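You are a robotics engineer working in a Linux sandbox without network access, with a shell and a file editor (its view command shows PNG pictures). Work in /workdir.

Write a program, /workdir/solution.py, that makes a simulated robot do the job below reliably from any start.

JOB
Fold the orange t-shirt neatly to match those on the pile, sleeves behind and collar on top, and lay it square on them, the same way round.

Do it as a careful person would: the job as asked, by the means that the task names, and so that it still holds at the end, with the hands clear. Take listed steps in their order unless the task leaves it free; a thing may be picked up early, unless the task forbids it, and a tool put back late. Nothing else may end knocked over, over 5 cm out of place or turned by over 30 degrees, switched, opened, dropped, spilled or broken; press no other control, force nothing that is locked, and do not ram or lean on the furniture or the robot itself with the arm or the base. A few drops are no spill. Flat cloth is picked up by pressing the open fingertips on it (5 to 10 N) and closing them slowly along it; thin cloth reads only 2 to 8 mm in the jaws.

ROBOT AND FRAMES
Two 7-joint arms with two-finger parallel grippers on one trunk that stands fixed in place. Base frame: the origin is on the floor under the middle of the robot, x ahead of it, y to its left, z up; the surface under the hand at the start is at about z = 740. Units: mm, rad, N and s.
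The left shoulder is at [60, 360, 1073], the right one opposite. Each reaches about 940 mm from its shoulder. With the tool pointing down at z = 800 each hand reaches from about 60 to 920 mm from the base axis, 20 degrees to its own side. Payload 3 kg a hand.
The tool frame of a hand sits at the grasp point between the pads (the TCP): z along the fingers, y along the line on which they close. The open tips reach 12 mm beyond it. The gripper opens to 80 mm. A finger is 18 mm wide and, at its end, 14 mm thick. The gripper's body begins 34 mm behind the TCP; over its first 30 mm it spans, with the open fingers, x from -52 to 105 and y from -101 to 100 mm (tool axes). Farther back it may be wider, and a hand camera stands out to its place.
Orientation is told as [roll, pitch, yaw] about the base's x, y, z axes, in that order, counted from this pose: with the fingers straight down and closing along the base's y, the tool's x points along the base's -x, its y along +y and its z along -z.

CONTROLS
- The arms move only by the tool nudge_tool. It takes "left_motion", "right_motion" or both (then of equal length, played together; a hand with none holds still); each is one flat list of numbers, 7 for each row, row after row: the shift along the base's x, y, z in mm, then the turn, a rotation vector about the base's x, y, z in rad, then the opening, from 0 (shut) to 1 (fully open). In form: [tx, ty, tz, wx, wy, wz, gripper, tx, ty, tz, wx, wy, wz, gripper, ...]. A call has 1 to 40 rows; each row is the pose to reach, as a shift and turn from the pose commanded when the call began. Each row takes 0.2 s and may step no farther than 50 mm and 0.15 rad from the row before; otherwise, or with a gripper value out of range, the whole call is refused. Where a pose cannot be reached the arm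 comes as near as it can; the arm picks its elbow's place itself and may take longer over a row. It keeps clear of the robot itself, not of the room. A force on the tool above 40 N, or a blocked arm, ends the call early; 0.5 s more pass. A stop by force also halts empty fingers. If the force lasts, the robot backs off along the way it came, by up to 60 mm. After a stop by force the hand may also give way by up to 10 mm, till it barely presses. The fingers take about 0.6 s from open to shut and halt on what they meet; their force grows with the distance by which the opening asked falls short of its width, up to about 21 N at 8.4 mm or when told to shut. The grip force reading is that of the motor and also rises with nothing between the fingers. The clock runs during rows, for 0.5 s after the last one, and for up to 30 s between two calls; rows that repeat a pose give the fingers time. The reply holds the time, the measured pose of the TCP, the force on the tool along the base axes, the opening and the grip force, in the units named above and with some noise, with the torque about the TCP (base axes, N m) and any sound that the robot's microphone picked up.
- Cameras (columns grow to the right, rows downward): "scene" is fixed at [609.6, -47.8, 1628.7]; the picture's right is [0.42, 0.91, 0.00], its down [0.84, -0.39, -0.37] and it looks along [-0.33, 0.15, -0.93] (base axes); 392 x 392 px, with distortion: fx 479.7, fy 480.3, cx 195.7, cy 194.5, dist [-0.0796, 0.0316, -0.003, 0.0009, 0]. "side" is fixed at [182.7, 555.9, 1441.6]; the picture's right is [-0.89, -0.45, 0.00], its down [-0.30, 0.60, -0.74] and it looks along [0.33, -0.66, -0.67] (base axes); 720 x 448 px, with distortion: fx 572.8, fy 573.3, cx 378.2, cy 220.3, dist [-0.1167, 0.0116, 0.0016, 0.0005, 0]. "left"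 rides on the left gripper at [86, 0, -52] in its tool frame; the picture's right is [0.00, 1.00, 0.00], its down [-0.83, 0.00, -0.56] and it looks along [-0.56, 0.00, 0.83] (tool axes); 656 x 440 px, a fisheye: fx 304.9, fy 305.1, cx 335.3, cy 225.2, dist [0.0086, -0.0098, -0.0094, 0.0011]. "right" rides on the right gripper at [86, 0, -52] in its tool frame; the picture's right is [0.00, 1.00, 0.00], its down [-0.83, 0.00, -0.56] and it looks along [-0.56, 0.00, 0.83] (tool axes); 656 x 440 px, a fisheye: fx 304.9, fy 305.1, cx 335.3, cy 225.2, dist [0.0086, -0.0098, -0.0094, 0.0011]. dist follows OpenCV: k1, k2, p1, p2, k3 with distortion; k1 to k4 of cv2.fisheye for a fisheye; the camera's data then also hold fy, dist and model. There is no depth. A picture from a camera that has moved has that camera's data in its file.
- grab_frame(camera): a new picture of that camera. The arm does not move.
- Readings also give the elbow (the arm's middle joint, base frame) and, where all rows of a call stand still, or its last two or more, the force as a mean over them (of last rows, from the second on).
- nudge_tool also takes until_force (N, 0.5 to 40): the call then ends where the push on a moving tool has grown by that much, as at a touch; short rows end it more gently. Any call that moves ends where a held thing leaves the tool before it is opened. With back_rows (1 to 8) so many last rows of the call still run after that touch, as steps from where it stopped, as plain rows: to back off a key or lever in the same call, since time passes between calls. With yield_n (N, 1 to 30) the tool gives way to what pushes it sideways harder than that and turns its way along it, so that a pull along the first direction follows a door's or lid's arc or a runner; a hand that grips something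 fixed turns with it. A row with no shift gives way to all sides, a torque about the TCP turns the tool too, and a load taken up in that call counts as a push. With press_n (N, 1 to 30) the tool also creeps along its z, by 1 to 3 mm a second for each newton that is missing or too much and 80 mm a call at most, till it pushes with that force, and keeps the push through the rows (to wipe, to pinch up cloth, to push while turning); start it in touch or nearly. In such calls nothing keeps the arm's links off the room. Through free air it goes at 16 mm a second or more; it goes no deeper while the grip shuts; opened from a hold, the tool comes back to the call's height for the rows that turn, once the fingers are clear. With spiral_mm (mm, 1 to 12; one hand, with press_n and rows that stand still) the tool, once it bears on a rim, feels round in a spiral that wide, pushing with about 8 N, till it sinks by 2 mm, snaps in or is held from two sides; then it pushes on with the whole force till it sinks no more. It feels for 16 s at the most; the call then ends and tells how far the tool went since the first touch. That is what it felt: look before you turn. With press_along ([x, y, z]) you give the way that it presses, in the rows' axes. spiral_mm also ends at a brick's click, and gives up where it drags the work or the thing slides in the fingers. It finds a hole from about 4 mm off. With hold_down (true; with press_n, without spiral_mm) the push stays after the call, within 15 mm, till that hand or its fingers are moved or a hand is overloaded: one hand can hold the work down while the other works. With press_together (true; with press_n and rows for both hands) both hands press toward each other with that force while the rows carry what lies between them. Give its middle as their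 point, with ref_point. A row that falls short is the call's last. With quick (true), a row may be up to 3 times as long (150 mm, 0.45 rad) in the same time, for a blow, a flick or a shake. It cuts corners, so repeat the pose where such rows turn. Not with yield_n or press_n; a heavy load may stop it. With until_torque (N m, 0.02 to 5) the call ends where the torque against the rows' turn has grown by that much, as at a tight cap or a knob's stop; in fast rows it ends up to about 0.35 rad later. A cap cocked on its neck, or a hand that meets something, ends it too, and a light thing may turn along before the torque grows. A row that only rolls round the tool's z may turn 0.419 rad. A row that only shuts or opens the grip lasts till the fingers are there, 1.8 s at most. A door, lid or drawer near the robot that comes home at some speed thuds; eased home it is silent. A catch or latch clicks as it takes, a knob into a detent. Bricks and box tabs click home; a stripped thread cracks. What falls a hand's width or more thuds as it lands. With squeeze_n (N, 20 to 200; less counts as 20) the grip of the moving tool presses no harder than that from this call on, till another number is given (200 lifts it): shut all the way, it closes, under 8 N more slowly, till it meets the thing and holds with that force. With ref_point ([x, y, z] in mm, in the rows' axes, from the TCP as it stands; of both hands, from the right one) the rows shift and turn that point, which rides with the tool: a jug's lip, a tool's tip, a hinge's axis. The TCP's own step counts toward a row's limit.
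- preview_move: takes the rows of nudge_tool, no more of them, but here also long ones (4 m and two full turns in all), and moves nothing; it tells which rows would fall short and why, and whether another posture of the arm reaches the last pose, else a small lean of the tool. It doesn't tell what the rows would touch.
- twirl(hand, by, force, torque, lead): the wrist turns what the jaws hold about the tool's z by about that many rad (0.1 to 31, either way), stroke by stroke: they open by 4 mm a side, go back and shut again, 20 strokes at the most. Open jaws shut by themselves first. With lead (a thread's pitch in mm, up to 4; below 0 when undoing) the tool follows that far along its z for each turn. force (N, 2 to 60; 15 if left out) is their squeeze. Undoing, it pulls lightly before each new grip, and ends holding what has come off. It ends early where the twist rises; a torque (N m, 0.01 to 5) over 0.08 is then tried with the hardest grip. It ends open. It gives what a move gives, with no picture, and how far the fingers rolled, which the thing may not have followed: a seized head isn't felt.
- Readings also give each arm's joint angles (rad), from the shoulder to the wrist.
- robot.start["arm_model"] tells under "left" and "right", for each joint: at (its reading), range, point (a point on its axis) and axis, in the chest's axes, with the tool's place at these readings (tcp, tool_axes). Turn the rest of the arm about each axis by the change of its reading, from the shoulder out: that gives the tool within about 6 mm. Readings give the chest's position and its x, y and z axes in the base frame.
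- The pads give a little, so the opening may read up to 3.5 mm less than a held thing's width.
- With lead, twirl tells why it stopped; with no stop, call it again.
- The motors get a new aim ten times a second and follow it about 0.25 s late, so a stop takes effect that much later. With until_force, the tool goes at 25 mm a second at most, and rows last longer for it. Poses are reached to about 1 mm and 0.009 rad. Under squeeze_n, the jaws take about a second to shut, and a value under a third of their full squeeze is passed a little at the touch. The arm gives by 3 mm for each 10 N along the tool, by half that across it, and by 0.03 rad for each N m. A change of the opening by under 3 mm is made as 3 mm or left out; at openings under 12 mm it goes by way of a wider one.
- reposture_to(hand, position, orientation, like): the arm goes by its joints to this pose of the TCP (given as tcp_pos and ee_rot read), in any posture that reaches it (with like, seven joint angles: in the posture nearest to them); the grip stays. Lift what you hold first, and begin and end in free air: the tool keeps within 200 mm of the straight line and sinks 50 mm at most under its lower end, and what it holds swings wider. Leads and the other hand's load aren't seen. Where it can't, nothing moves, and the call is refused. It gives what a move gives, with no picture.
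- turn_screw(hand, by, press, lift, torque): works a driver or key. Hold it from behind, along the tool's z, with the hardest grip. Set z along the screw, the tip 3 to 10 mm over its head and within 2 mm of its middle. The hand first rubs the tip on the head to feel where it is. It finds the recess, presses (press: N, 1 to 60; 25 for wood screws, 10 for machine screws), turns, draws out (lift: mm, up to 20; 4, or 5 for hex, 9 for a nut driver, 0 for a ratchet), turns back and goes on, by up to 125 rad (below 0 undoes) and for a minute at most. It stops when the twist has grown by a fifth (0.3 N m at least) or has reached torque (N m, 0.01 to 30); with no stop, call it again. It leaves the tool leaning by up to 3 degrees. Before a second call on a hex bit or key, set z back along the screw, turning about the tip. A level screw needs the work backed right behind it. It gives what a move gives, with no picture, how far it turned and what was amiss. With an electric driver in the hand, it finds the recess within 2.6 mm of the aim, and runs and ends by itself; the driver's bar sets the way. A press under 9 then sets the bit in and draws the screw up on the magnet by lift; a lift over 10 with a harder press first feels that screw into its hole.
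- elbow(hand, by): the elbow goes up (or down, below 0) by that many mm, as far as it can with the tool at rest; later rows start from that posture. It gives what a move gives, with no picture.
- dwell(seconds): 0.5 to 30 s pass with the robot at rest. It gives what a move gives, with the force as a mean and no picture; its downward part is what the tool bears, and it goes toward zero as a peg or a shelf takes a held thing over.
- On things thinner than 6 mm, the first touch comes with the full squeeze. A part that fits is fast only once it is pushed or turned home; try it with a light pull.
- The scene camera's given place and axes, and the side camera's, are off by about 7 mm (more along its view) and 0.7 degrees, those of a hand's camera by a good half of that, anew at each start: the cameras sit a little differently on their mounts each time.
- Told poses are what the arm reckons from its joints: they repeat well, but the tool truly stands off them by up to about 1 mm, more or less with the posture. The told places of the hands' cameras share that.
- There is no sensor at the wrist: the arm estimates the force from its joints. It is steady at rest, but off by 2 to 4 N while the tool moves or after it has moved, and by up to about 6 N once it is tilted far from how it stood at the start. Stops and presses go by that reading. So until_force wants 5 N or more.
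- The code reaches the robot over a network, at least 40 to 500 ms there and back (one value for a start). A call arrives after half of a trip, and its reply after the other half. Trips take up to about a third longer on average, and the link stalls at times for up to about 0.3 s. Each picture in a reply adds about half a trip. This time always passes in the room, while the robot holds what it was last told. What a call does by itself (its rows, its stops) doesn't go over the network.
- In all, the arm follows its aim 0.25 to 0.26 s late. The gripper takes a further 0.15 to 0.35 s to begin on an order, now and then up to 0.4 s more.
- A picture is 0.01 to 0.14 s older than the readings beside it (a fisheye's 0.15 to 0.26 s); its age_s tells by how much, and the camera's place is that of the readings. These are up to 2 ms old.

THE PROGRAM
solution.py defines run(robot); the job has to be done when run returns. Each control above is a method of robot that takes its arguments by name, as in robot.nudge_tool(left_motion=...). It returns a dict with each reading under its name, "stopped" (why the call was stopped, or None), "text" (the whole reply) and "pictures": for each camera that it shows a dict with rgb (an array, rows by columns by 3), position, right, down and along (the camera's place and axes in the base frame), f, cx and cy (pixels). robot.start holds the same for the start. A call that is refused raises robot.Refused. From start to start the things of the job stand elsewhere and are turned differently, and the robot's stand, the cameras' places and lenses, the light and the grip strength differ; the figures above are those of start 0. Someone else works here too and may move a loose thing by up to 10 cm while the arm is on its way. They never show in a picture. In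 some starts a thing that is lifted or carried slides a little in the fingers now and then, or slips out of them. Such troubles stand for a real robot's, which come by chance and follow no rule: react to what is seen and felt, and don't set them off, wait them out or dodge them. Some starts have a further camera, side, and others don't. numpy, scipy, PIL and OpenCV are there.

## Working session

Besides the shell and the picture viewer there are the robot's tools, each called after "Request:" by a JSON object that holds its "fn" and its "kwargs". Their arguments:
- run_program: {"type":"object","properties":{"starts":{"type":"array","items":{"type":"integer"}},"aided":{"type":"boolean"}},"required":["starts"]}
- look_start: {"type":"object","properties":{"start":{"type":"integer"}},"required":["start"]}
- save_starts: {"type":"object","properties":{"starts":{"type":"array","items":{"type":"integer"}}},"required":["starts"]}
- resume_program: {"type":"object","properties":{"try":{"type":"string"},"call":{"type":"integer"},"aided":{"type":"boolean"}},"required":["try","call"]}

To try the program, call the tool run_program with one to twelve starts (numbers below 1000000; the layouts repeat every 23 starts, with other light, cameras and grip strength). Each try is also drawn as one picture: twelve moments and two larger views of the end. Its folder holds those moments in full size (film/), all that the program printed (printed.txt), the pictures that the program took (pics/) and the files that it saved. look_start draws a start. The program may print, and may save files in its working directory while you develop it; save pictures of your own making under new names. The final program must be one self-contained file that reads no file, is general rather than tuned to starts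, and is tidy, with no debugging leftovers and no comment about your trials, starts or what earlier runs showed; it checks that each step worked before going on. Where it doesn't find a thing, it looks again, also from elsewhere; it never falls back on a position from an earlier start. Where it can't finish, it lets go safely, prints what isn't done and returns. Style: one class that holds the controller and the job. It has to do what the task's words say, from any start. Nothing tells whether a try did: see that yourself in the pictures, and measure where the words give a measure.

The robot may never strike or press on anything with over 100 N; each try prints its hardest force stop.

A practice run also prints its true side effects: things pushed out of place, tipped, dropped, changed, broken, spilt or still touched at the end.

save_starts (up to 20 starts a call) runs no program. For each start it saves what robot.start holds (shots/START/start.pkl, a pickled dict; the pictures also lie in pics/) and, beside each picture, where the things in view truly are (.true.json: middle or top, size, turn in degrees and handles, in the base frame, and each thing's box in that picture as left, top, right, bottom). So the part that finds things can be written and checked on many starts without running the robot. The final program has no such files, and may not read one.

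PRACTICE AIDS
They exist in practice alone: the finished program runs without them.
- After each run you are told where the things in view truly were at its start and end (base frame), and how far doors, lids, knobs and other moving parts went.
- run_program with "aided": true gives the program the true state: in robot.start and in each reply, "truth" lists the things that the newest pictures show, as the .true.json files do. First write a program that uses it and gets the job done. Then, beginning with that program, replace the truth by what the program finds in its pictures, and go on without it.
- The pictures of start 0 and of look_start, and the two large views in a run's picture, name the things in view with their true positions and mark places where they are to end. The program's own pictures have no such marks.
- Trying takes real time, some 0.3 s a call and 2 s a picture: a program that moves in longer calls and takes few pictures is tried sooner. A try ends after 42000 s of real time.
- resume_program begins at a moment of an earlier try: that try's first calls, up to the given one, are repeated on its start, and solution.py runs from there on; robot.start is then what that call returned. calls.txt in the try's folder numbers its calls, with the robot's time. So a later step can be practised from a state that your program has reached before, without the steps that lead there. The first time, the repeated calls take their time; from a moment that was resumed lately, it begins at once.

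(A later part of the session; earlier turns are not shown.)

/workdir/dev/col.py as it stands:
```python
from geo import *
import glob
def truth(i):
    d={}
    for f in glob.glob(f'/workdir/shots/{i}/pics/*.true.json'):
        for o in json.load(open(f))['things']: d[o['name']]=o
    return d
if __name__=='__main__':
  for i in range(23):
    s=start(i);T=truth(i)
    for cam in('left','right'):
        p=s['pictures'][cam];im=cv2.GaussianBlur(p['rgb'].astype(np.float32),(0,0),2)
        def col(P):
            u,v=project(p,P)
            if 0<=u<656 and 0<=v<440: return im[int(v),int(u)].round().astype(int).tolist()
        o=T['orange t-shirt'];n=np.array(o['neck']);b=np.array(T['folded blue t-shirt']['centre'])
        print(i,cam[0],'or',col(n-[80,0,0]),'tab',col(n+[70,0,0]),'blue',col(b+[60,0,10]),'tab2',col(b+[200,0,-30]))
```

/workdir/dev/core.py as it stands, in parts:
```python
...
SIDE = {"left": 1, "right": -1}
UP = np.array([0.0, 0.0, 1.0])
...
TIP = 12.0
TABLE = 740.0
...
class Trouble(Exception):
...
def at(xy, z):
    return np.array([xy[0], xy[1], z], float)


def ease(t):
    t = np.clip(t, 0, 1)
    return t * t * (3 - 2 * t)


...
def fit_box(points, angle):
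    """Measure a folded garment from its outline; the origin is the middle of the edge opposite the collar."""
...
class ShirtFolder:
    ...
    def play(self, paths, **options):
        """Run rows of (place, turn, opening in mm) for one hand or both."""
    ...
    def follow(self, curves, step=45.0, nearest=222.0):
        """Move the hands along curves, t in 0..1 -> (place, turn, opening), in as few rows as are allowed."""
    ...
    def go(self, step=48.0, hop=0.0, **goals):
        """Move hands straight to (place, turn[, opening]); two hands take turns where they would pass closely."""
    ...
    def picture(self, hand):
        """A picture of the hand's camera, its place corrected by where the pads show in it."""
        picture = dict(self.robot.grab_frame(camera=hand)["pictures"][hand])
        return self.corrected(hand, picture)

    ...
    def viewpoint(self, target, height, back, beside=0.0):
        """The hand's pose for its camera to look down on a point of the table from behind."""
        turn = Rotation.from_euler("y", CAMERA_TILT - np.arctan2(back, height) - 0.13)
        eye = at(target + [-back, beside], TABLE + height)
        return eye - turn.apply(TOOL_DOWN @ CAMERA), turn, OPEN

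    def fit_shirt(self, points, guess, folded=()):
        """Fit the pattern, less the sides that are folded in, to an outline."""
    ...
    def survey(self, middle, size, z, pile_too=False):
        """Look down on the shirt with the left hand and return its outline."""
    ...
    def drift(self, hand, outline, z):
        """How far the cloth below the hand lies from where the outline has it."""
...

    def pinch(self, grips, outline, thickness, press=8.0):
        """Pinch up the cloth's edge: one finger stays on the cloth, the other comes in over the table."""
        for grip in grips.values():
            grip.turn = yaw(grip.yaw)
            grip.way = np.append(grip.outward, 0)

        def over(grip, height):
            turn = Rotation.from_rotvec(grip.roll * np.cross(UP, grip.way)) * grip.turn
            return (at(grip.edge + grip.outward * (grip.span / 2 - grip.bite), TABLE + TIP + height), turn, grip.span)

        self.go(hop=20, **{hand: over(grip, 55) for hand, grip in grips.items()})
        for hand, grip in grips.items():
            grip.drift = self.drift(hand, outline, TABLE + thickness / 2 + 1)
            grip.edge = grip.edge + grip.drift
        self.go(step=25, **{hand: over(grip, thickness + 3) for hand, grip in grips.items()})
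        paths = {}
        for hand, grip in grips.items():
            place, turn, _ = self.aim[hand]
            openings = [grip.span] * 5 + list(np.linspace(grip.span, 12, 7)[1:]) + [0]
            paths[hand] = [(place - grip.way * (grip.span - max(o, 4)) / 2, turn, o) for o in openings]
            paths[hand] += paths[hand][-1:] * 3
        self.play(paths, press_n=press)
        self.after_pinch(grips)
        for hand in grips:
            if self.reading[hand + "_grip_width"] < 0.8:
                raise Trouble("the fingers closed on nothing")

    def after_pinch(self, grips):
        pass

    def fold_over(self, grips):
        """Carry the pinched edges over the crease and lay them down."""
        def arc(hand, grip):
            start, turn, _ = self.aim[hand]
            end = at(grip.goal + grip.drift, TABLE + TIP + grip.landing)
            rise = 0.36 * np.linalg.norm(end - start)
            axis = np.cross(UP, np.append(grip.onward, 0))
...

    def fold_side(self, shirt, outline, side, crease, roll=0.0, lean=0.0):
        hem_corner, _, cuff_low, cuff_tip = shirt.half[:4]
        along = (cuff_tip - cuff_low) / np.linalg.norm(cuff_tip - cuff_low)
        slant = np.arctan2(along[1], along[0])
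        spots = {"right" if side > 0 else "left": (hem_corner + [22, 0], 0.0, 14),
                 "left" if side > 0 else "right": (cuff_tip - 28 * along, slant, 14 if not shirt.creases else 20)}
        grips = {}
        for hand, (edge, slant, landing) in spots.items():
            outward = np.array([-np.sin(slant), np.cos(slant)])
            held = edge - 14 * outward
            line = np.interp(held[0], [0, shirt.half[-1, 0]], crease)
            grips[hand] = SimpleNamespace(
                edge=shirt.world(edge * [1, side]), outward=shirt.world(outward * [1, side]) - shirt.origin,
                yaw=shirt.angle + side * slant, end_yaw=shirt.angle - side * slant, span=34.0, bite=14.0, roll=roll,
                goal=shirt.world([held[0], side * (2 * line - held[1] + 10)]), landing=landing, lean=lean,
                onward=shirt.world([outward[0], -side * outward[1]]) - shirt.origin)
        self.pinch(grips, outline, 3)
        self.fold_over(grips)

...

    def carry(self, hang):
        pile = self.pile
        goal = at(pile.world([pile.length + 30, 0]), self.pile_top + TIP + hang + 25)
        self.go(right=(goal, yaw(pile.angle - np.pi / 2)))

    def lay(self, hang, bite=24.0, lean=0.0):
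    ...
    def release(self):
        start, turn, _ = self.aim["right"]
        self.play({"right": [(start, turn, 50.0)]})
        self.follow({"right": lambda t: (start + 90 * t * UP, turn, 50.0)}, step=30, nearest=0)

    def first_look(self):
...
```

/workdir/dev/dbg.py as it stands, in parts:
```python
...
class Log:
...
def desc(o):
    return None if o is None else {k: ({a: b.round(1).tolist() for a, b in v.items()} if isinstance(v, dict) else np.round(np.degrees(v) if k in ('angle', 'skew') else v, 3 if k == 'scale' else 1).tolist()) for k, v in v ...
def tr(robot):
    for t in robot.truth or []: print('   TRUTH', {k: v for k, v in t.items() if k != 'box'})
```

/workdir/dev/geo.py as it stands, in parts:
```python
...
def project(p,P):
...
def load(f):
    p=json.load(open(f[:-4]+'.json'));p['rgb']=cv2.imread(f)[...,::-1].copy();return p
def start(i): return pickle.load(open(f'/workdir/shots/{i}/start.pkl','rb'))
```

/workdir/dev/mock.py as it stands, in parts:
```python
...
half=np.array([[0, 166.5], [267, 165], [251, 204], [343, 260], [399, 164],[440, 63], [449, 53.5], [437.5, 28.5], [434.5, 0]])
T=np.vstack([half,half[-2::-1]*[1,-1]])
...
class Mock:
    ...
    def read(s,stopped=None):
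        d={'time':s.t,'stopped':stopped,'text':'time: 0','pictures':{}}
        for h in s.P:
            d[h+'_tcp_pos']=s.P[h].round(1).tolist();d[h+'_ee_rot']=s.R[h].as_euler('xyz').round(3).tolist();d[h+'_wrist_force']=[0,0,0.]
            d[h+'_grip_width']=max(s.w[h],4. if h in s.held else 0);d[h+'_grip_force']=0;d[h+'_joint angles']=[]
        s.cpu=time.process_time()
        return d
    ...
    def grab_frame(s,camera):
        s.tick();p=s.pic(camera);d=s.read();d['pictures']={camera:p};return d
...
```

View /tmp/a.png

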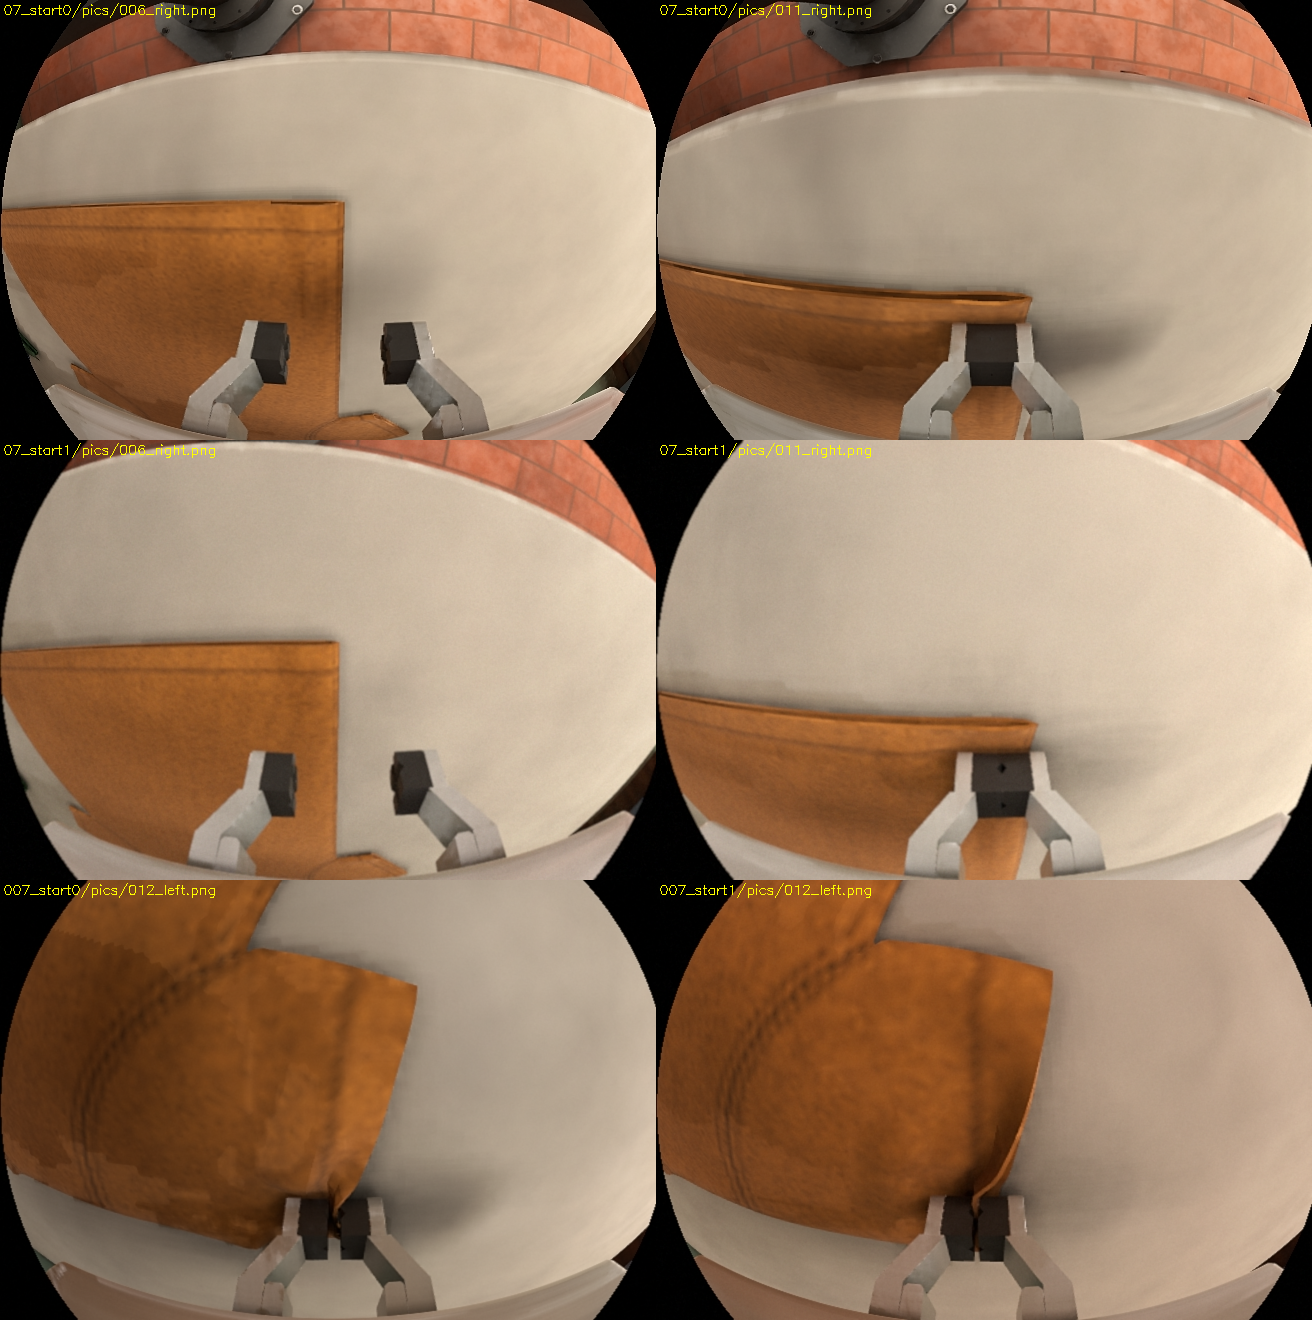

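```bash
cd /workdir && cat > /tmp/p.py <<'E'
import sys; sys.path.insert(0,'dev')
from geo import *; from col import truth
out=[]
for s in (0,1,3):
    p=load(f'runs/007_start{s}/pics/003_right.png'); b=truth(s)['folded blue t-shirt']; c=np.array(b['centre'][:2]); a=np.radians(b['yaw']+90)
    u=np.array([np.cos(a),np.sin(a)]);v=np.array([-u[1],u[0]])
    U,V=np.meshgrid(np.arange(160,-160,-.5),np.arange(130,-130,-.5),indexing='ij')
    P=np.concatenate([c+U[...,None]*u+V[...,None]*v,np.full(U.shape+(1,),776.)],-1)
    x,y=project(p,P); im=cv2.remap(p['rgb'],x.astype(np.float32),y.astype(np.float32),cv2.INTER_CUBIC)[...,::-1].copy()
    cv2.rectangle(im,(260-189,320-229),(260+189,320+229),(0,255,255),1); out.append(im)
cv2.imwrite('/tmp/a.png',np.hstack(out))
E
python3 /tmp/p.py
```

```text
(no output)
```

View /tmp/a.png

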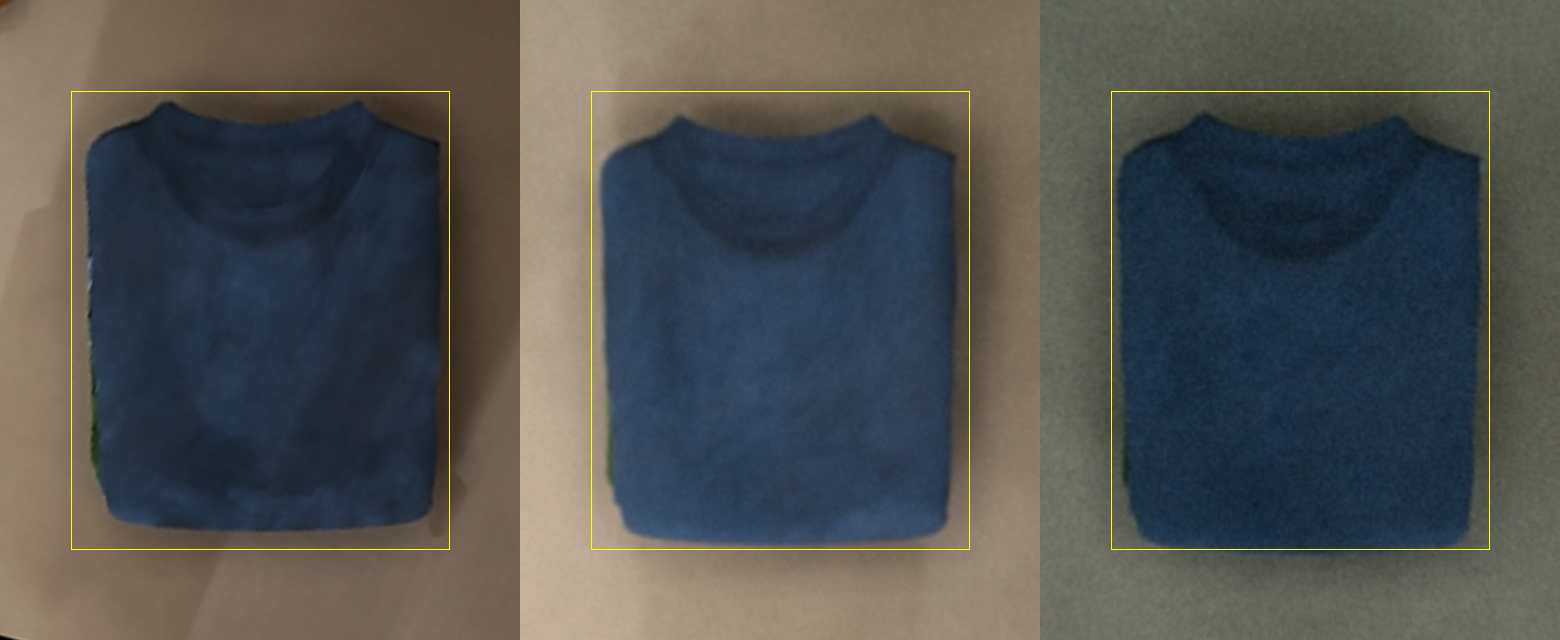

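```bash
cd /workdir && python3 - <<'E'
import sys; sys.path.insert(0,'dev')
from geo import *; from col import truth
for i in range(23):
    s=start(i); T=truth(i); b=T['folded blue t-shirt']; o=T['orange t-shirt']
    print(i, s['left_tcp_pos'], s['right_tcp_pos'], 'side' in s['pictures'], 'pile', b['centre'][:2], b['yaw']+90, 'shirt', o['centre'][:2], o['neck'])
E
cat dev/mock.py; nproc; free -g
```

```text
0 [484.0, 286.2, 1079.9] [550.8, -160.7, 1065.5] True pile [467.0, -339.0] 21.0 shirt [500.0, 109.0] [703.0, 103.0, 742.0]
1 [537.0, 307.6, 1051.2] [572.1, -185.7, 1071.1] True pile [568.0, -337.0] -2.0 shirt [594.0, 85.0] [795.0, 113.0, 742.0]
2 [464.8, 329.7, 977.9] [478.2, -81.1, 1056.3] True pile [422.0, -352.0] 2.0 shirt [537.0, 111.0] [740.0, 121.0, 742.0]
3 [551.5, 149.7, 982.3] [578.5, -218.6, 1039.3] True pile [511.0, -443.0] -11.0 shirt [553.0, -1.0] [753.0, 30.0, 742.0]
4 [524.5, 192.6, 980.5] [483.7, -194.2, 983.3] True pile [497.0, -422.0] -21.0 shirt [477.0, 34.0] [677.0, 65.0, 742.0]
5 [530.9, 172.8, 1023.3] [592.3, -217.8, 1017.3] True pile [556.0, -402.0] 27.0 shirt [548.0, 44.0] [744.0, 94.0, 742.0]
6 [543.8, 358.0, 1059.4] [600.2, -133.7, 1028.2] True pile [399.0, -344.0] 12.0 shirt [549.0, 120.0] [752.0, 118.0, 742.0]
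7 [512.5, 286.2, 1014.4] [582.8, -174.4, 1068.1] True pile [525.0, -375.0] 24.0 shirt [574.0, 95.0] [777.0, 85.0, 742.0]
8 [612.0, 193.4, 1047.5] [515.9, -269.0, 1072.2] True pile [601.0, -464.0] 25.0 shirt [569.0, -68.0] [771.0, -52.0, 742.0]
9 [478.1, 260.6, 1044.9] [659.6, -196.9, 1009.2] True pile [559.0, -418.0] -2.0 shirt [582.0, 53.0] [777.0, 110.0, 742.0]
10 [564.0, 241.5, 1058.4] [619.0, -312.3, 1051.2] True pile [443.0, -367.0] -7.0 shirt [513.0, 39.0] [715.0, 19.0, 742.0]
11 [512.6, 165.7, 994.1] [592.4, -332.1, 1069.2] True pile [379.0, -379.0] 1.0 shirt [498.0, 36.0] [698.0, 67.0, 742.0]
12 [580.5, 254.2, 1025.5] [565.4, -336.2, 1012.2] True pile [402.0, -403.0] -29.0 shirt [505.0, 12.0] [708.0, 14.0, 742.0]
13 [615.4, 252.0, 993.2] [631.6, -278.9, 1001.6] True pile [456.0, -445.0] -25.0 shirt [489.0, 11.0] [690.0, 39.0, 742.0]
14 [538.5, 160.7, 998.3] [516.7, -318.1, 1037.3] True pile [415.0, -462.0] 5.0 shirt [501.0, -34.0] [699.0, 8.0, 742.0]
15 [578.4, 225.9, 1081.6] [525.9, -302.3, 1061.7] True pile [515.0, -392.0] -14.0 shirt [531.0, 38.0] [733.0, 20.0, 742.0]
16 [516.1, 205.1, 999.0] [513.2, -189.3, 1063.6] True pile [397.0, -381.0] 23.0 shirt [490.0, 52.0] [692.0, 69.0, 742.0]
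17 [657.6, 189.3, 1011.6] [501.7, -277.0, 1049.8] True pile [376.0, -429.0] 15.0 shirt [542.0, 16.0] [734.0, 82.0, 742.0]
18 [509.3, 99.0, 990.7] [504.1, -330.1, 1030.4] True pile [605.0, -445.0] -2.0 shirt [573.0, -57.0] [774.0, -28.0, 742.0]
19 [563.0, 210.3, 1067.8] [500.7, -247.1, 1071.2] True pile [529.0, -427.0] 32.0 shirt [503.0, 24.0] [705.0, 46.0, 742.0]
20 [614.3, 220.5, 984.0] [548.6, -232.4, 975.5] True pile [379.0, -380.0] 3.0 shirt [539.0, 34.0] [740.0, 64.0, 742.0]
21 [506.3, 237.0, 975.2] [552.0, -291.6, 1042.8] True pile [426.0, -367.0] 2.0 shirt [525.0, 33.0] [728.0, 35.0, 742.0]
22 [418.4, 305.8, 1042.5] [661.3, -129.8, 1005.4] True pile [567.0, -346.0] -10.0 shirt [552.0, 154.0] [755.0, 142.0, 742.0]
"""Kinematic stand-in for the robot, only to catch coding errors."""
import sys,numpy as np,cv2,pickle,time
sys.path.insert(0,'/workdir/dev')
from geo import project,start
from col import truth
from scipy.spatial.transform import Rotation as Rot
DOWN=np.diag([-1.,1,-1])
half=np.array([[0, 166.5], [267, 165], [251, 204], [343, 260], [399, 164],[440, 63], [449, 53.5], [437.5, 28.5], [434.5, 0]])
T=np.vstack([half,half[-2::-1]*[1,-1]])
def clip(P,p,n):
    out=[]
    for a,b in zip(P,np.roll(P,-1,0)):
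        da,db=(a-p)@n,(b-p)@n
        if da<=0: out.append(a)
        if da*db<0: out.append(a+(b-a)*da/(da-db))
    return np.array(out)
def R2(a): return np.array([[np.cos(a),np.sin(a)],[-np.sin(a),np.cos(a)]])
class Refused(Exception): pass
class Mock:
    Refused=Refused
    def __init__(s,i,events=None):
        s.s=start(i);t=truth(i);o=t['orange t-shirt'];k=np.array(o['own_corners'])[:,:2]
        O=(k[0]+k[1])/2;ax=np.array(o['neck'][:2])-O
        s.polys=[T@R2(np.arctan2(ax[1],ax[0]))+O];s.z=742
        F=clip(clip(clip(T,np.array([0,94.5]),np.array([0,1])),np.array([0,-94.5]),np.array([0,-1])),np.array([220,0]),np.array([-1,0]))-[334.5,0]
        s.pile=[(F@R2(np.radians(t[n]['yaw']+90))+t[n]['centre'][:2],t[n]['centre'][2]+3,c) for n,c in(('folded green t-shirt',(30,60,30)),('folded blue t-shirt',(35,48,66)))]
        s.P={h:np.array(s.s[h+'_tcp_pos']) for h in('left','right')};s.R={h:Rot.from_euler('xyz',s.s[h+'_ee_rot']) for h in s.P}
        s.w={h:79.9 for h in s.P};s.t=0;s.held={};s.n=0;s.events=events or {};s.cpu=time.process_time();s.cputot=0
        s.start=s.read();s.start['pictures']=s.s['pictures'];s.gap=[]
    def read(s,stopped=None):
        d={'time':s.t,'stopped':stopped,'text':'time: 0','pictures':{}}
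        for h in s.P:
            d[h+'_tcp_pos']=s.P[h].round(1).tolist();d[h+'_ee_rot']=s.R[h].as_euler('xyz').round(3).tolist();d[h+'_wrist_force']=[0,0,0.]
            d[h+'_grip_width']=max(s.w[h],4. if h in s.held else 0);d[h+'_grip_force']=0;d[h+'_joint angles']=[]
        s.cpu=time.process_time()
        return d
    def pic(s,h):
        if h not in s.P: return {}
        p=dict(s.s['pictures'][h]);A=s.R[h].as_matrix()@DOWN
        p.update(position=s.P[h]+A@[86.3,0,-52],right=A@[0,1,0],down=A@[-.827,0,-.562],along=A@[-.562,0,.827])
        yy,xx=np.mgrid[0:440,0:656];a=(xx-p['cx'])/p['f'];b=(yy-p['cy'])/p['fy'];td=np.hypot(a,b)+1e-9;t=td.copy();k=p['dist']
        for _ in range(3): t=td/(1+t**2*(k[0]+t**2*(k[1]+t**2*(k[2]+t**2*k[3]))))
        r=(np.sin(t)*a/td)[...,None]*p['right']+(np.sin(t)*b/td)[...,None]*p['down']+np.cos(t)[...,None]*p['along']
        im=np.zeros((440,656,3),np.uint8);im[:]=(140,132,115)
        for P,z,c in s.pile+[(P,s.z,(140,85,35)) for P in s.polys]:
            if len(P)<3: continue
            m=np.zeros((2000,1200),np.uint8);cv2.fillPoly(m,[((P+[0,1000])*8).round().astype(np.int32)],1,shift=3)
            l=(z-p['position'][2])/np.minimum(r[...,2],-1e-3)
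            im[cv2.remap(m,(p['position'][0]+l*r[...,0]).astype(np.float32),(p['position'][1]+l*r[...,1]+1000).astype(np.float32),0)>0]=c
        for sg in(-1,1):
            u,v=project(p,s.P[h]+A@[-4.5,sg*(6.5+s.w[h]/2),6.6]);cv2.ellipse(im,(int(round(u.item())),int(round(v.item()))),(22,31),0,0,360,(45,38,36),-1)
        im[td>1.1]=0;p['rgb']=im;return p
    def tick(s):
        dt=time.process_time()-s.cpu;s.cputot+=dt;s.t+=dt+0.1;s.n+=1
        if s.n in s.events: s.events[s.n](s)
    def grab_frame(s,camera):
        s.tick();p=s.pic(camera);d=s.read();d['pictures']={camera:p};return d
    def dwell(s,seconds):
        s.tick();s.t+=seconds;return s.read()
    def on(s,xy): return any(len(P)>2 and cv2.pointPolygonTest(P.astype(np.float32),tuple(map(float,xy)),True)>-3 for P in s.polys)
    def nudge_tool(s,left_motion=None,right_motion=None,**kw):
        s.tick();M={h:np.array(m).reshape(-1,7) for h,m in(('left',left_motion),('right',right_motion)) if m is not None}
        n={len(m) for m in M.values()};assert len(n)==1;n=n.pop();assert 1<=n<=40
        rel={}
        Q=[s.P[h][:2]+(M[h][:,:2] if h in M else np.zeros((n,2))) for h in s.P];s.gap.append(int(np.linalg.norm(Q[0]-Q[1],axis=1).min()))
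        for h,m in M.items():
            z=np.vstack([np.zeros(7),m]);assert np.linalg.norm(np.diff(z[:,:3],axis=0),axis=1).max()<=50,'step'
            r=Rot.from_rotvec(z[:,3:6]);assert (r[1:]*r[:-1].inv()).magnitude().max()<=.15,'turn'
            assert (s.P[h][2]+z[:,2]).min()>750,'table'
            s.P[h]=s.P[h]+m[-1,:3];s.R[h]=r[-1]*s.R[h];w=m[-1,6]*79.9
            if w<1 and s.w[h]>1 and s.P[h][2]<(775 if s.z<770 else 815) and s.on(s.P[h][:2]): s.held[h]=(s.P[h].copy(),s.R[h])
            if w>10 and h in s.held: rel[h]=s.held.pop(h)
            s.w[h]=w
        if len(rel)==2:
            mid=[(a[:2]+s.P[h][:2])/2 for h,(a,_) in rel.items()];d=mid[1]-mid[0];nn=np.array([-d[1],d[0]])/np.linalg.norm(d)
            way=rel['left'][0][:2]-s.P['left'][:2];nn*=np.sign(nn@way)
            if np.linalg.norm(way)>25: s.polys=[clip(P,mid[0]-5*nn,nn) for P in s.polys];s.z+=2
        elif rel:
            (h,(a,r)),=rel.items()
            if np.linalg.norm(a-s.P[h])>10:
                da=s.R[h].as_euler('xyz')[2]-r.as_euler('xyz')[2]
                s.polys=[(P-a[:2])@R2(da+(np.pi if abs(da)>1.5 else 0))+s.P[h][:2] for P in s.polys];s.z=790 if s.P[h][2]>790 else s.z
        s.t+=.5+.2*n;return s.read()
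if __name__=='__main__':
    ns={};exec(open('/workdir/solution.py').read(),ns)
    for i in map(int,sys.argv[1:]):
        m=Mock(i);ns['run'](m);print('== start',i,'time %.1f cpu %.1f calls %d'%(m.t,m.cputot,m.n),m.gap)
2
               total        used        free      shared  buff/cache   available
Mem:               3           0           3           0           0           3
Swap:              0           0           0
```

```bash
cd /workdir && python3 - <<'E'
import re
s=open('dev/core.py').read()
a=s.index('    def pinch(self, grips'); b=s.index('    def after_pinch')
s=s[:a]+'''    def pinch(self, grips, outline, thickness, press=8.0):
        """Pinch up the cloth's edge: one finger stays on the cloth, the other comes in over the table."""
        def over(grip, height):
            turn = Rotation.from_rotvec(grip.roll * np.cross(UP, grip.way)) * yaw(grip.yaw)
            return (at(grip.edge + grip.outward * (grip.span / 2 - grip.bite), TABLE + TIP + height), turn, grip.span)

        for grip in grips.values():
            grip.way = np.append(grip.outward, 0)
        self.go(hop=20, **{hand: over(grip, 55) for hand, grip in grips.items()})
        for hand, grip in grips.items():
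            grip.drift = self.drift(hand, outline, TABLE + thickness / 2 + 1)
            grip.edge = grip.edge + grip.drift
        for attempt in range(3):
            self.go(step=25, **{hand: over(grip, thickness + 3) for hand, grip in grips.items()})
            paths = {}
            for hand, grip in grips.items():
                place, turn, _ = self.aim[hand]
                inward = grip.keep * (np.sin(grip.roll) * UP - np.cos(grip.roll) * grip.way)
                openings = np.append([grip.span] * 5, np.repeat(np.linspace(grip.span, 0, 10)[1:], 2))
                shifts = np.append([0] * 6, np.linspace(0, grip.span / 2 - 2, 19)[1:])
                paths[hand] = [(place + inward * s, turn, o) for s, o in zip(shifts, np.append(openings, 0))]
                paths[hand] += paths[hand][-1:] * 2
            self.play(paths, press_n=press)
            self.after_pinch(grips)
            grips = {hand: grip for hand, grip in grips.items() if self.reading[hand + "_grip_width"] < 0.8}
            if not grips:
                return
            self.note("MISSED", *grips)
            self.go(**{hand: (self.aim[hand][0] + 25 * UP, self.aim[hand][1], 0) for hand in grips})
            for grip in grips.values():
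                grip.edge = grip.edge - grip.outward * 0
                grip.span, grip.bite, grip.roll, grip.keep = 36, 48 + 6 * attempt, 0, 1
            self.go(**{hand: over(grip, 25) for hand, grip in grips.items()})
        raise Trouble("the fingers closed on nothing")

'''+s[b:]
a=s.index('    def fold_side'); b=s.index('    def carry(')
s=s[:a]+'''    def fold_side(self, shirt, outline, side, crease, hem, cuff, lean=0.0):
        hem_corner, _, cuff_low, cuff_tip = shirt.half[:4]
        along = (cuff_tip - cuff_low) / np.linalg.norm(cuff_tip - cuff_low)
        slant = np.arctan2(along[1], along[0])
        spots = {"right" if side > 0 else "left": (hem_corner + [22, 0], 0.0, 14, hem),
                 "left" if side > 0 else "right": (cuff_tip - 28 * along, slant, 14 if not shirt.creases else 20, cuff)}
        grips = {}
        for hand, (edge, slant, landing, how) in spots.items():
            outward = np.array([-np.sin(slant), np.cos(slant)])
            grips[hand] = SimpleNamespace(
                edge=shirt.world(edge * [1, side]), outward=shirt.world(outward * [1, side]) - shirt.origin,
                yaw=shirt.angle + side * slant, end_yaw=shirt.angle - side * slant, landing=landing, lean=lean,
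                onward=shirt.world([outward[0], -side * outward[1]]) - shirt.origin, spot=(edge, outward), **how)
        self.pinch(grips, outline, 3)
        for grip in grips.values():
            held = grip.spot[0] - grip.bite * grip.spot[1]
            line = np.interp(held[0], [0, shirt.half[-1, 0]], crease)
            grip.goal = shirt.world([held[0], side * (2 * line - held[1] + 10)])
        self.fold_over(grips)

    def fold_hem(self, strip, how, lean=0.0):
        crease = strip.length - self.pile.length - 8
        grips = {}
        for hand, side in SIDE.items():
            across = side * max(strip.width / 2 - 17, 74)
            grips[hand] = SimpleNamespace(
                edge=strip.world([across * np.tan(strip.skew), across]), outward=-strip.u, across=across,
                yaw=strip.angle - side * np.pi / 2, end_yaw=strip.angle - side * np.pi / 2,
                landing=26, lean=lean, onward=strip.u, **how)
        self.pinch(grips, strip.outline, 6)
        for grip in grips.values():
            grip.goal = strip.world([2 * crease - grip.bite - 14, grip.across])
        pull = -strip.u * max(0.0, strip.world([strip.length, 0])[0] - 735)
        if np.linalg.norm(pull) > 5:
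            self.go(step=18, **{hand: (self.aim[hand][0] + at(pull, 6), yaw(grips[hand].yaw)) for hand in grips})
            for grip in grips.values():
                grip.goal = grip.goal + pull
        self.fold_over(grips)
        return strip.world([crease + self.pile.length / 2, 0]) + pull

    def pick_bundle(self, bundle, how):
        grip = SimpleNamespace(edge=bundle.origin, outward=-bundle.u, yaw=bundle.angle + np.pi / 2, **how)
        self.pinch({"right": grip}, bundle.outline, 12)
        start, turn, _ = self.aim["right"]
        hang = bundle.length - grip.bite
        self.follow({"right": lambda t: (start + at(bundle.u * 0.35 * hang * ease(t), (hang + 70) * np.sin(t * np.pi / 2)),
                                         yaw(grip.yaw), 0.0)}, step=35)
        return hang

'''+s[b:]
open('dev/core.py','w').write(s)
E
cat > dev/e4.py <<'E'

class Job(ShirtFolder):
    def note(s, *w): print('  ', *w)
    def after_pinch(s, grips):
        for h in grips: s.robot.grab_frame(camera=h)

def run(robot):
    robot = Log(robot); j = Job(robot)
    K = [484.0, 537.0, 551.5, 512.6, 612.0, 580.5, 657.6, 509.3, 563.0, 418.4, 543.8, 538.5]  # 0 1 3 11 8 12 17 18 19 22 6 14
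    V = int(np.argmin(np.abs(np.array(K) - robot.start['left_tcp_pos'][0])))
    d = np.radians
    def H(span, bite, roll, keep): return dict(span=span, bite=bite, roll=float(d(roll)), keep=keep)
    TWO = [H(36, 26, 0, 1), H(34, 26, 4, 1), H(30, 36, 0, 1), H(36, 26, 0, .4), H(28, 20, 6, 1), H(28, 40, 0, 1)]
    A = TWO[V % 6]; B = TWO[(V + 1 + V // 6 * 2) % 6]
    HEM = [H(38, 30, 8, 1), H(38, 30, 0, 1), H(36, 44, 0, 1), H(38, 30, 12, 1)][V % 4]
    BUN = [H(50, 42, 8, 1), H(50, 42, 13, 1), H(50, 42, 0, 1), H(48, 58, 0, 1), H(42, 32, 13, 1), H(64, 54, 10, 1)][V // 2]
    print('variant', V, A, B); print(HEM, BUN)
    shirt, outline = j.first_look(); print(desc(shirt), desc(j.pile), j.mount_errors); tr(robot)
    w = j.pile.width + 4
    j.fold_side(shirt, outline, 1, [w / 2, w / 2], A, A)
    outline = j.survey(shirt.world([225, -30]), 480, TABLE + 3)
    shirt = j.fit_shirt(outline, shirt, (1,)); print(desc(shirt)); tr(robot)
    j.fold_side(shirt, outline, -1, (w - shirt.creases[1] + w / 2) / 2, B, B)
    strip = fit_box(j.survey(shirt.world([225, 0]), 460, TABLE + 4), shirt.angle); print(desc(strip)); tr(robot)
    mid = j.fold_hem(strip, HEM)
    bundle = fit_box(j.survey(mid, 260, TABLE + 8, pile_too=True), strip.angle); print(desc(bundle), desc(j.pile)); tr(robot)
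    j.go(left=(at([560, bundle.origin[1] + 400], 930), yaw(d(-90)) * Rotation.from_euler('y', -0.55)))
    hang = j.pick_bundle(bundle, BUN)
    for c in ('left', 'right', 'scene'): robot.grab_frame(camera=c)
    tr(robot)
    j.carry(hang)
    for c in ('left', 'right', 'side'): robot.grab_frame(camera=c)
    j.lay(hang, bundle.length - hang)
    for c in ('left', 'right', 'side'): robot.grab_frame(camera=c)
    j.release(); robot.grab_frame(camera='right')
    j.go(right=j.viewpoint(j.pile_middle, 380, 50), hop=30)
    p = j.picture('right'); robot.grab_frame(camera='left'); robot.grab_frame(camera='side'); tr(robot)
    done = fit_box(j.outline(p, orange, j.pile_top + 8), j.pile.angle); print(desc(done), j.pile.local(done.origin))
E
cat dev/core.py dev/dbg.py dev/e4.py > solution.py && python3 dev/mock.py 0 8 22 2>&1 | grep -v "^#\|TRUTH" | cut -c1-330
```

```text
variant 0 {'span': 36, 'bite': 26, 'roll': 0.0, 'keep': 1} {'span': 34, 'bite': 26, 'roll': 0.06981317007977318, 'keep': 1}
{'span': 38, 'bite': 30, 'roll': 0.13962634015954636, 'keep': 1} {'span': 50, 'bite': 42, 'roll': 0.13962634015954636, 'keep': 1}
{'origin': [268.1, 116.6], 'angle': -1.8, 'scale': 1.0, 'creases': {}, 'misfit': 1.0, 'jut': 1.4} {'origin': [355.3, -380.0], 'angle': 21.1, 'length': 229.5, 'width': 189.6, 'taper': 0.0, 'skew': -0.3, 'collar': -1.5, 'jut': 1.0} {'left': [array([ 0.32708872,  0.12910021, -0.0290776 ])], 'right': [array([ 4.84209072,  0.13665177
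   drift right [-4.9  0.3] 0.6 322
   drift left [-0.4 -0.1] 0.7 473
{'origin': [268.3, 116.2], 'angle': -1.8, 'scale': 1.0, 'creases': {1: [99.7, 98.3]}, 'misfit': 1.0, 'jut': 1.7}
   drift left [ 0.8 -0. ] 0.6 256
   drift right [-3.2  2.3] 1.3 468
{'origin': [268.2, 117.4], 'angle': -1.7, 'length': 449.7, 'width': 194.4, 'taper': -3.0, 'skew': 0.2, 'collar': -4.3, 'jut': 1.1}
   drift left [ 0.4 -0.5] 0.6 310
   drift right [ 0.1 -3.3] 0.6 241
{'origin': [477.1, 111.1], 'angle': -1.5, 'length': 239.9, 'width': 193.4, 'taper': -2.9, 'skew': 0.7, 'collar': -3.0, 'jut': 1.5} {'origin': [357.7, -379.8], 'angle': 21.0, 'length': 228.7, 'width': 189.1, 'taper': 0.6, 'skew': -0.3, 'collar': -0.1, 'jut': 1.1}
   drift right [-0.3 -2.6] 0.8 468
{'origin': [359.0, -376.5], 'angle': 21.0, 'length': 239.8, 'width': 193.1, 'taper': -2.5, 'skew': 0.1, 'collar': -0.9, 'jut': 0.9} [2.34795081 2.71342219]
== start 0 time 100.6 cpu 0.7 calls 65 [462, 270, 313, 316, 314, 325, 301, 233, 282, 307, 307, 306, 317, 293, 238, 160, 161, 163, 163, 163, 163, 181, 522, 405, 407, 405, 404, 423, 798, 890, 890, 853]
variant 4 {'span': 28, 'bite': 20, 'roll': 0.10471975511965978, 'keep': 1} {'span': 28, 'bite': 40, 'roll': 0.0, 'keep': 1}
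{'span': 38, 'bite': 30, 'roll': 0.13962634015954636, 'keep': 1} {'span': 50, 'bite': 42, 'roll': 0.0, 'keep': 1}
{'origin': [338.5, -87.9], 'angle': 4.7, 'scale': 0.989, 'creases': {}, 'misfit': 1.0, 'jut': 1.4} {'origin': [493.0, -511.9], 'angle': 25.1, 'length': 231.1, 'width': 190.7, 'taper': -0.6, 'skew': -0.1, 'collar': -0.3, 'jut': 1.1} {'left': [array([-0.07889467, -1.52270395,  5.08123058]), array([-0.07889467, -1.52270395,  5.0812
   drift right [-4.   4.1] 0.7 260
   drift left [0.9 0.3] 2.1 474
{'origin': [339.6, -89.4], 'angle': 4.7, 'scale': 0.989, 'creases': {1: [104.0, 97.5]}, 'misfit': 1.9, 'jut': 3.7}
   drift left [-0.6 -0.7] 0.6 298
   drift right [0.6 0.3] 3.0 494
{'origin': [337.1, -85.4], 'angle': 4.3, 'length': 449.5, 'width': 199.1, 'taper': -5.6, 'skew': -0.4, 'collar': 4.8, 'jut': 1.4}
   drift left [ 0.4 -1. ] 0.7 243
   drift right [-0.8 -1.3] 0.7 251
{'origin': [518.0, -71.9], 'angle': 4.3, 'length': 268.1, 'width': 197.3, 'taper': -3.2, 'skew': 0.6, 'collar': 2.8, 'jut': 1.4} {'origin': [495.1, -512.1], 'angle': 25.1, 'length': 229.6, 'width': 189.6, 'taper': -0.2, 'skew': 0.0, 'collar': -1.1, 'jut': 1.1}
   drift right [-0.6 -2.8] 0.8 520
{'origin': [496.6, -508.0], 'angle': 25.0, 'length': 267.6, 'width': 197.3, 'taper': -3.4, 'skew': -0.0, 'collar': 1.5, 'jut': 1.1} [3.10778288 3.0974642 ]
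== start 8 time 104.9 cpu 0.8 calls 66 [452, 304, 307, 310, 307, 319, 295, 240, 276, 317, 318, 314, 325, 300, 224, 165, 165, 165, 165, 165, 165, 165, 179, 462, 399, 401, 399, 398, 415, 749, 822, 822, 793]
variant 9 {'span': 36, 'bite': 26, 'roll': 0.0, 'keep': 0.4} {'span': 36, 'bite': 26, 'roll': 0.0, 'keep': 1}
{'span': 38, 'bite': 30, 'roll': 0.0, 'keep': 1} {'span': 42, 'bite': 32, 'roll': 0.22689280275926285, 'keep': 1}
{'origin': [319.0, 165.6], 'angle': -3.2, 'scale': 0.994, 'creases': {}, 'misfit': 1.0, 'jut': 1.5} {'origin': [454.2, -326.0], 'angle': -10.0, 'length': 228.2, 'width': 188.8, 'taper': -0.1, 'skew': 0.1, 'collar': -1.4, 'jut': 1.0} {'left': [array([ 1.87847739, -1.29522157,  3.24656651]), array([ 1.87847739, -1.29522157,  3.246
   drift right [1.1 2.4] 0.7 308
   drift left [ 0.4 -0.6] 1.4 479
{'origin': [320.6, 164.6], 'angle': -3.1, 'scale': 0.994, 'creases': {1: [105.2, 99.0]}, 'misfit': 1.4, 'jut': 2.8}
   drift left [-0.3 -0.3] 0.6 323
   drift right [ 2.1 -0.2] 1.3 468
{'origin': [320.7, 170.5], 'angle': -3.6, 'length': 449.1, 'width': 198.0, 'taper': -4.2, 'skew': -0.6, 'collar': -4.4, 'jut': 1.4}
   drift left [ 0.3 -0.9] 0.7 321
   drift right [0.2 1. ] 0.7 309
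{'origin': [513.0, 158.6], 'angle': -3.7, 'length': 254.9, 'width': 196.6, 'taper': -2.5, 'skew': -0.5, 'collar': -3.0, 'jut': 1.5} {'origin': [454.2, -325.8], 'angle': -10.0, 'length': 227.9, 'width': 188.8, 'taper': -0.3, 'skew': 0.1, 'collar': -1.9, 'jut': 0.9}
   drift right [-0.  -0.5] 0.7 436
{'origin': [457.0, -326.0], 'angle': -9.9, 'length': 255.9, 'width': 196.7, 'taper': -1.0, 'skew': -0.4, 'collar': -1.6, 'jut': 1.0} [2.77850561 0.33037207]
== start 22 time 107.2 cpu 0.7 calls 66 [509, 304, 308, 308, 304, 319, 295, 225, 280, 310, 311, 310, 320, 296, 245, 164, 162, 162, 162, 162, 162, 162, 182, 563, 402, 402, 402, 402, 431, 893, 893, 893, 893]
```

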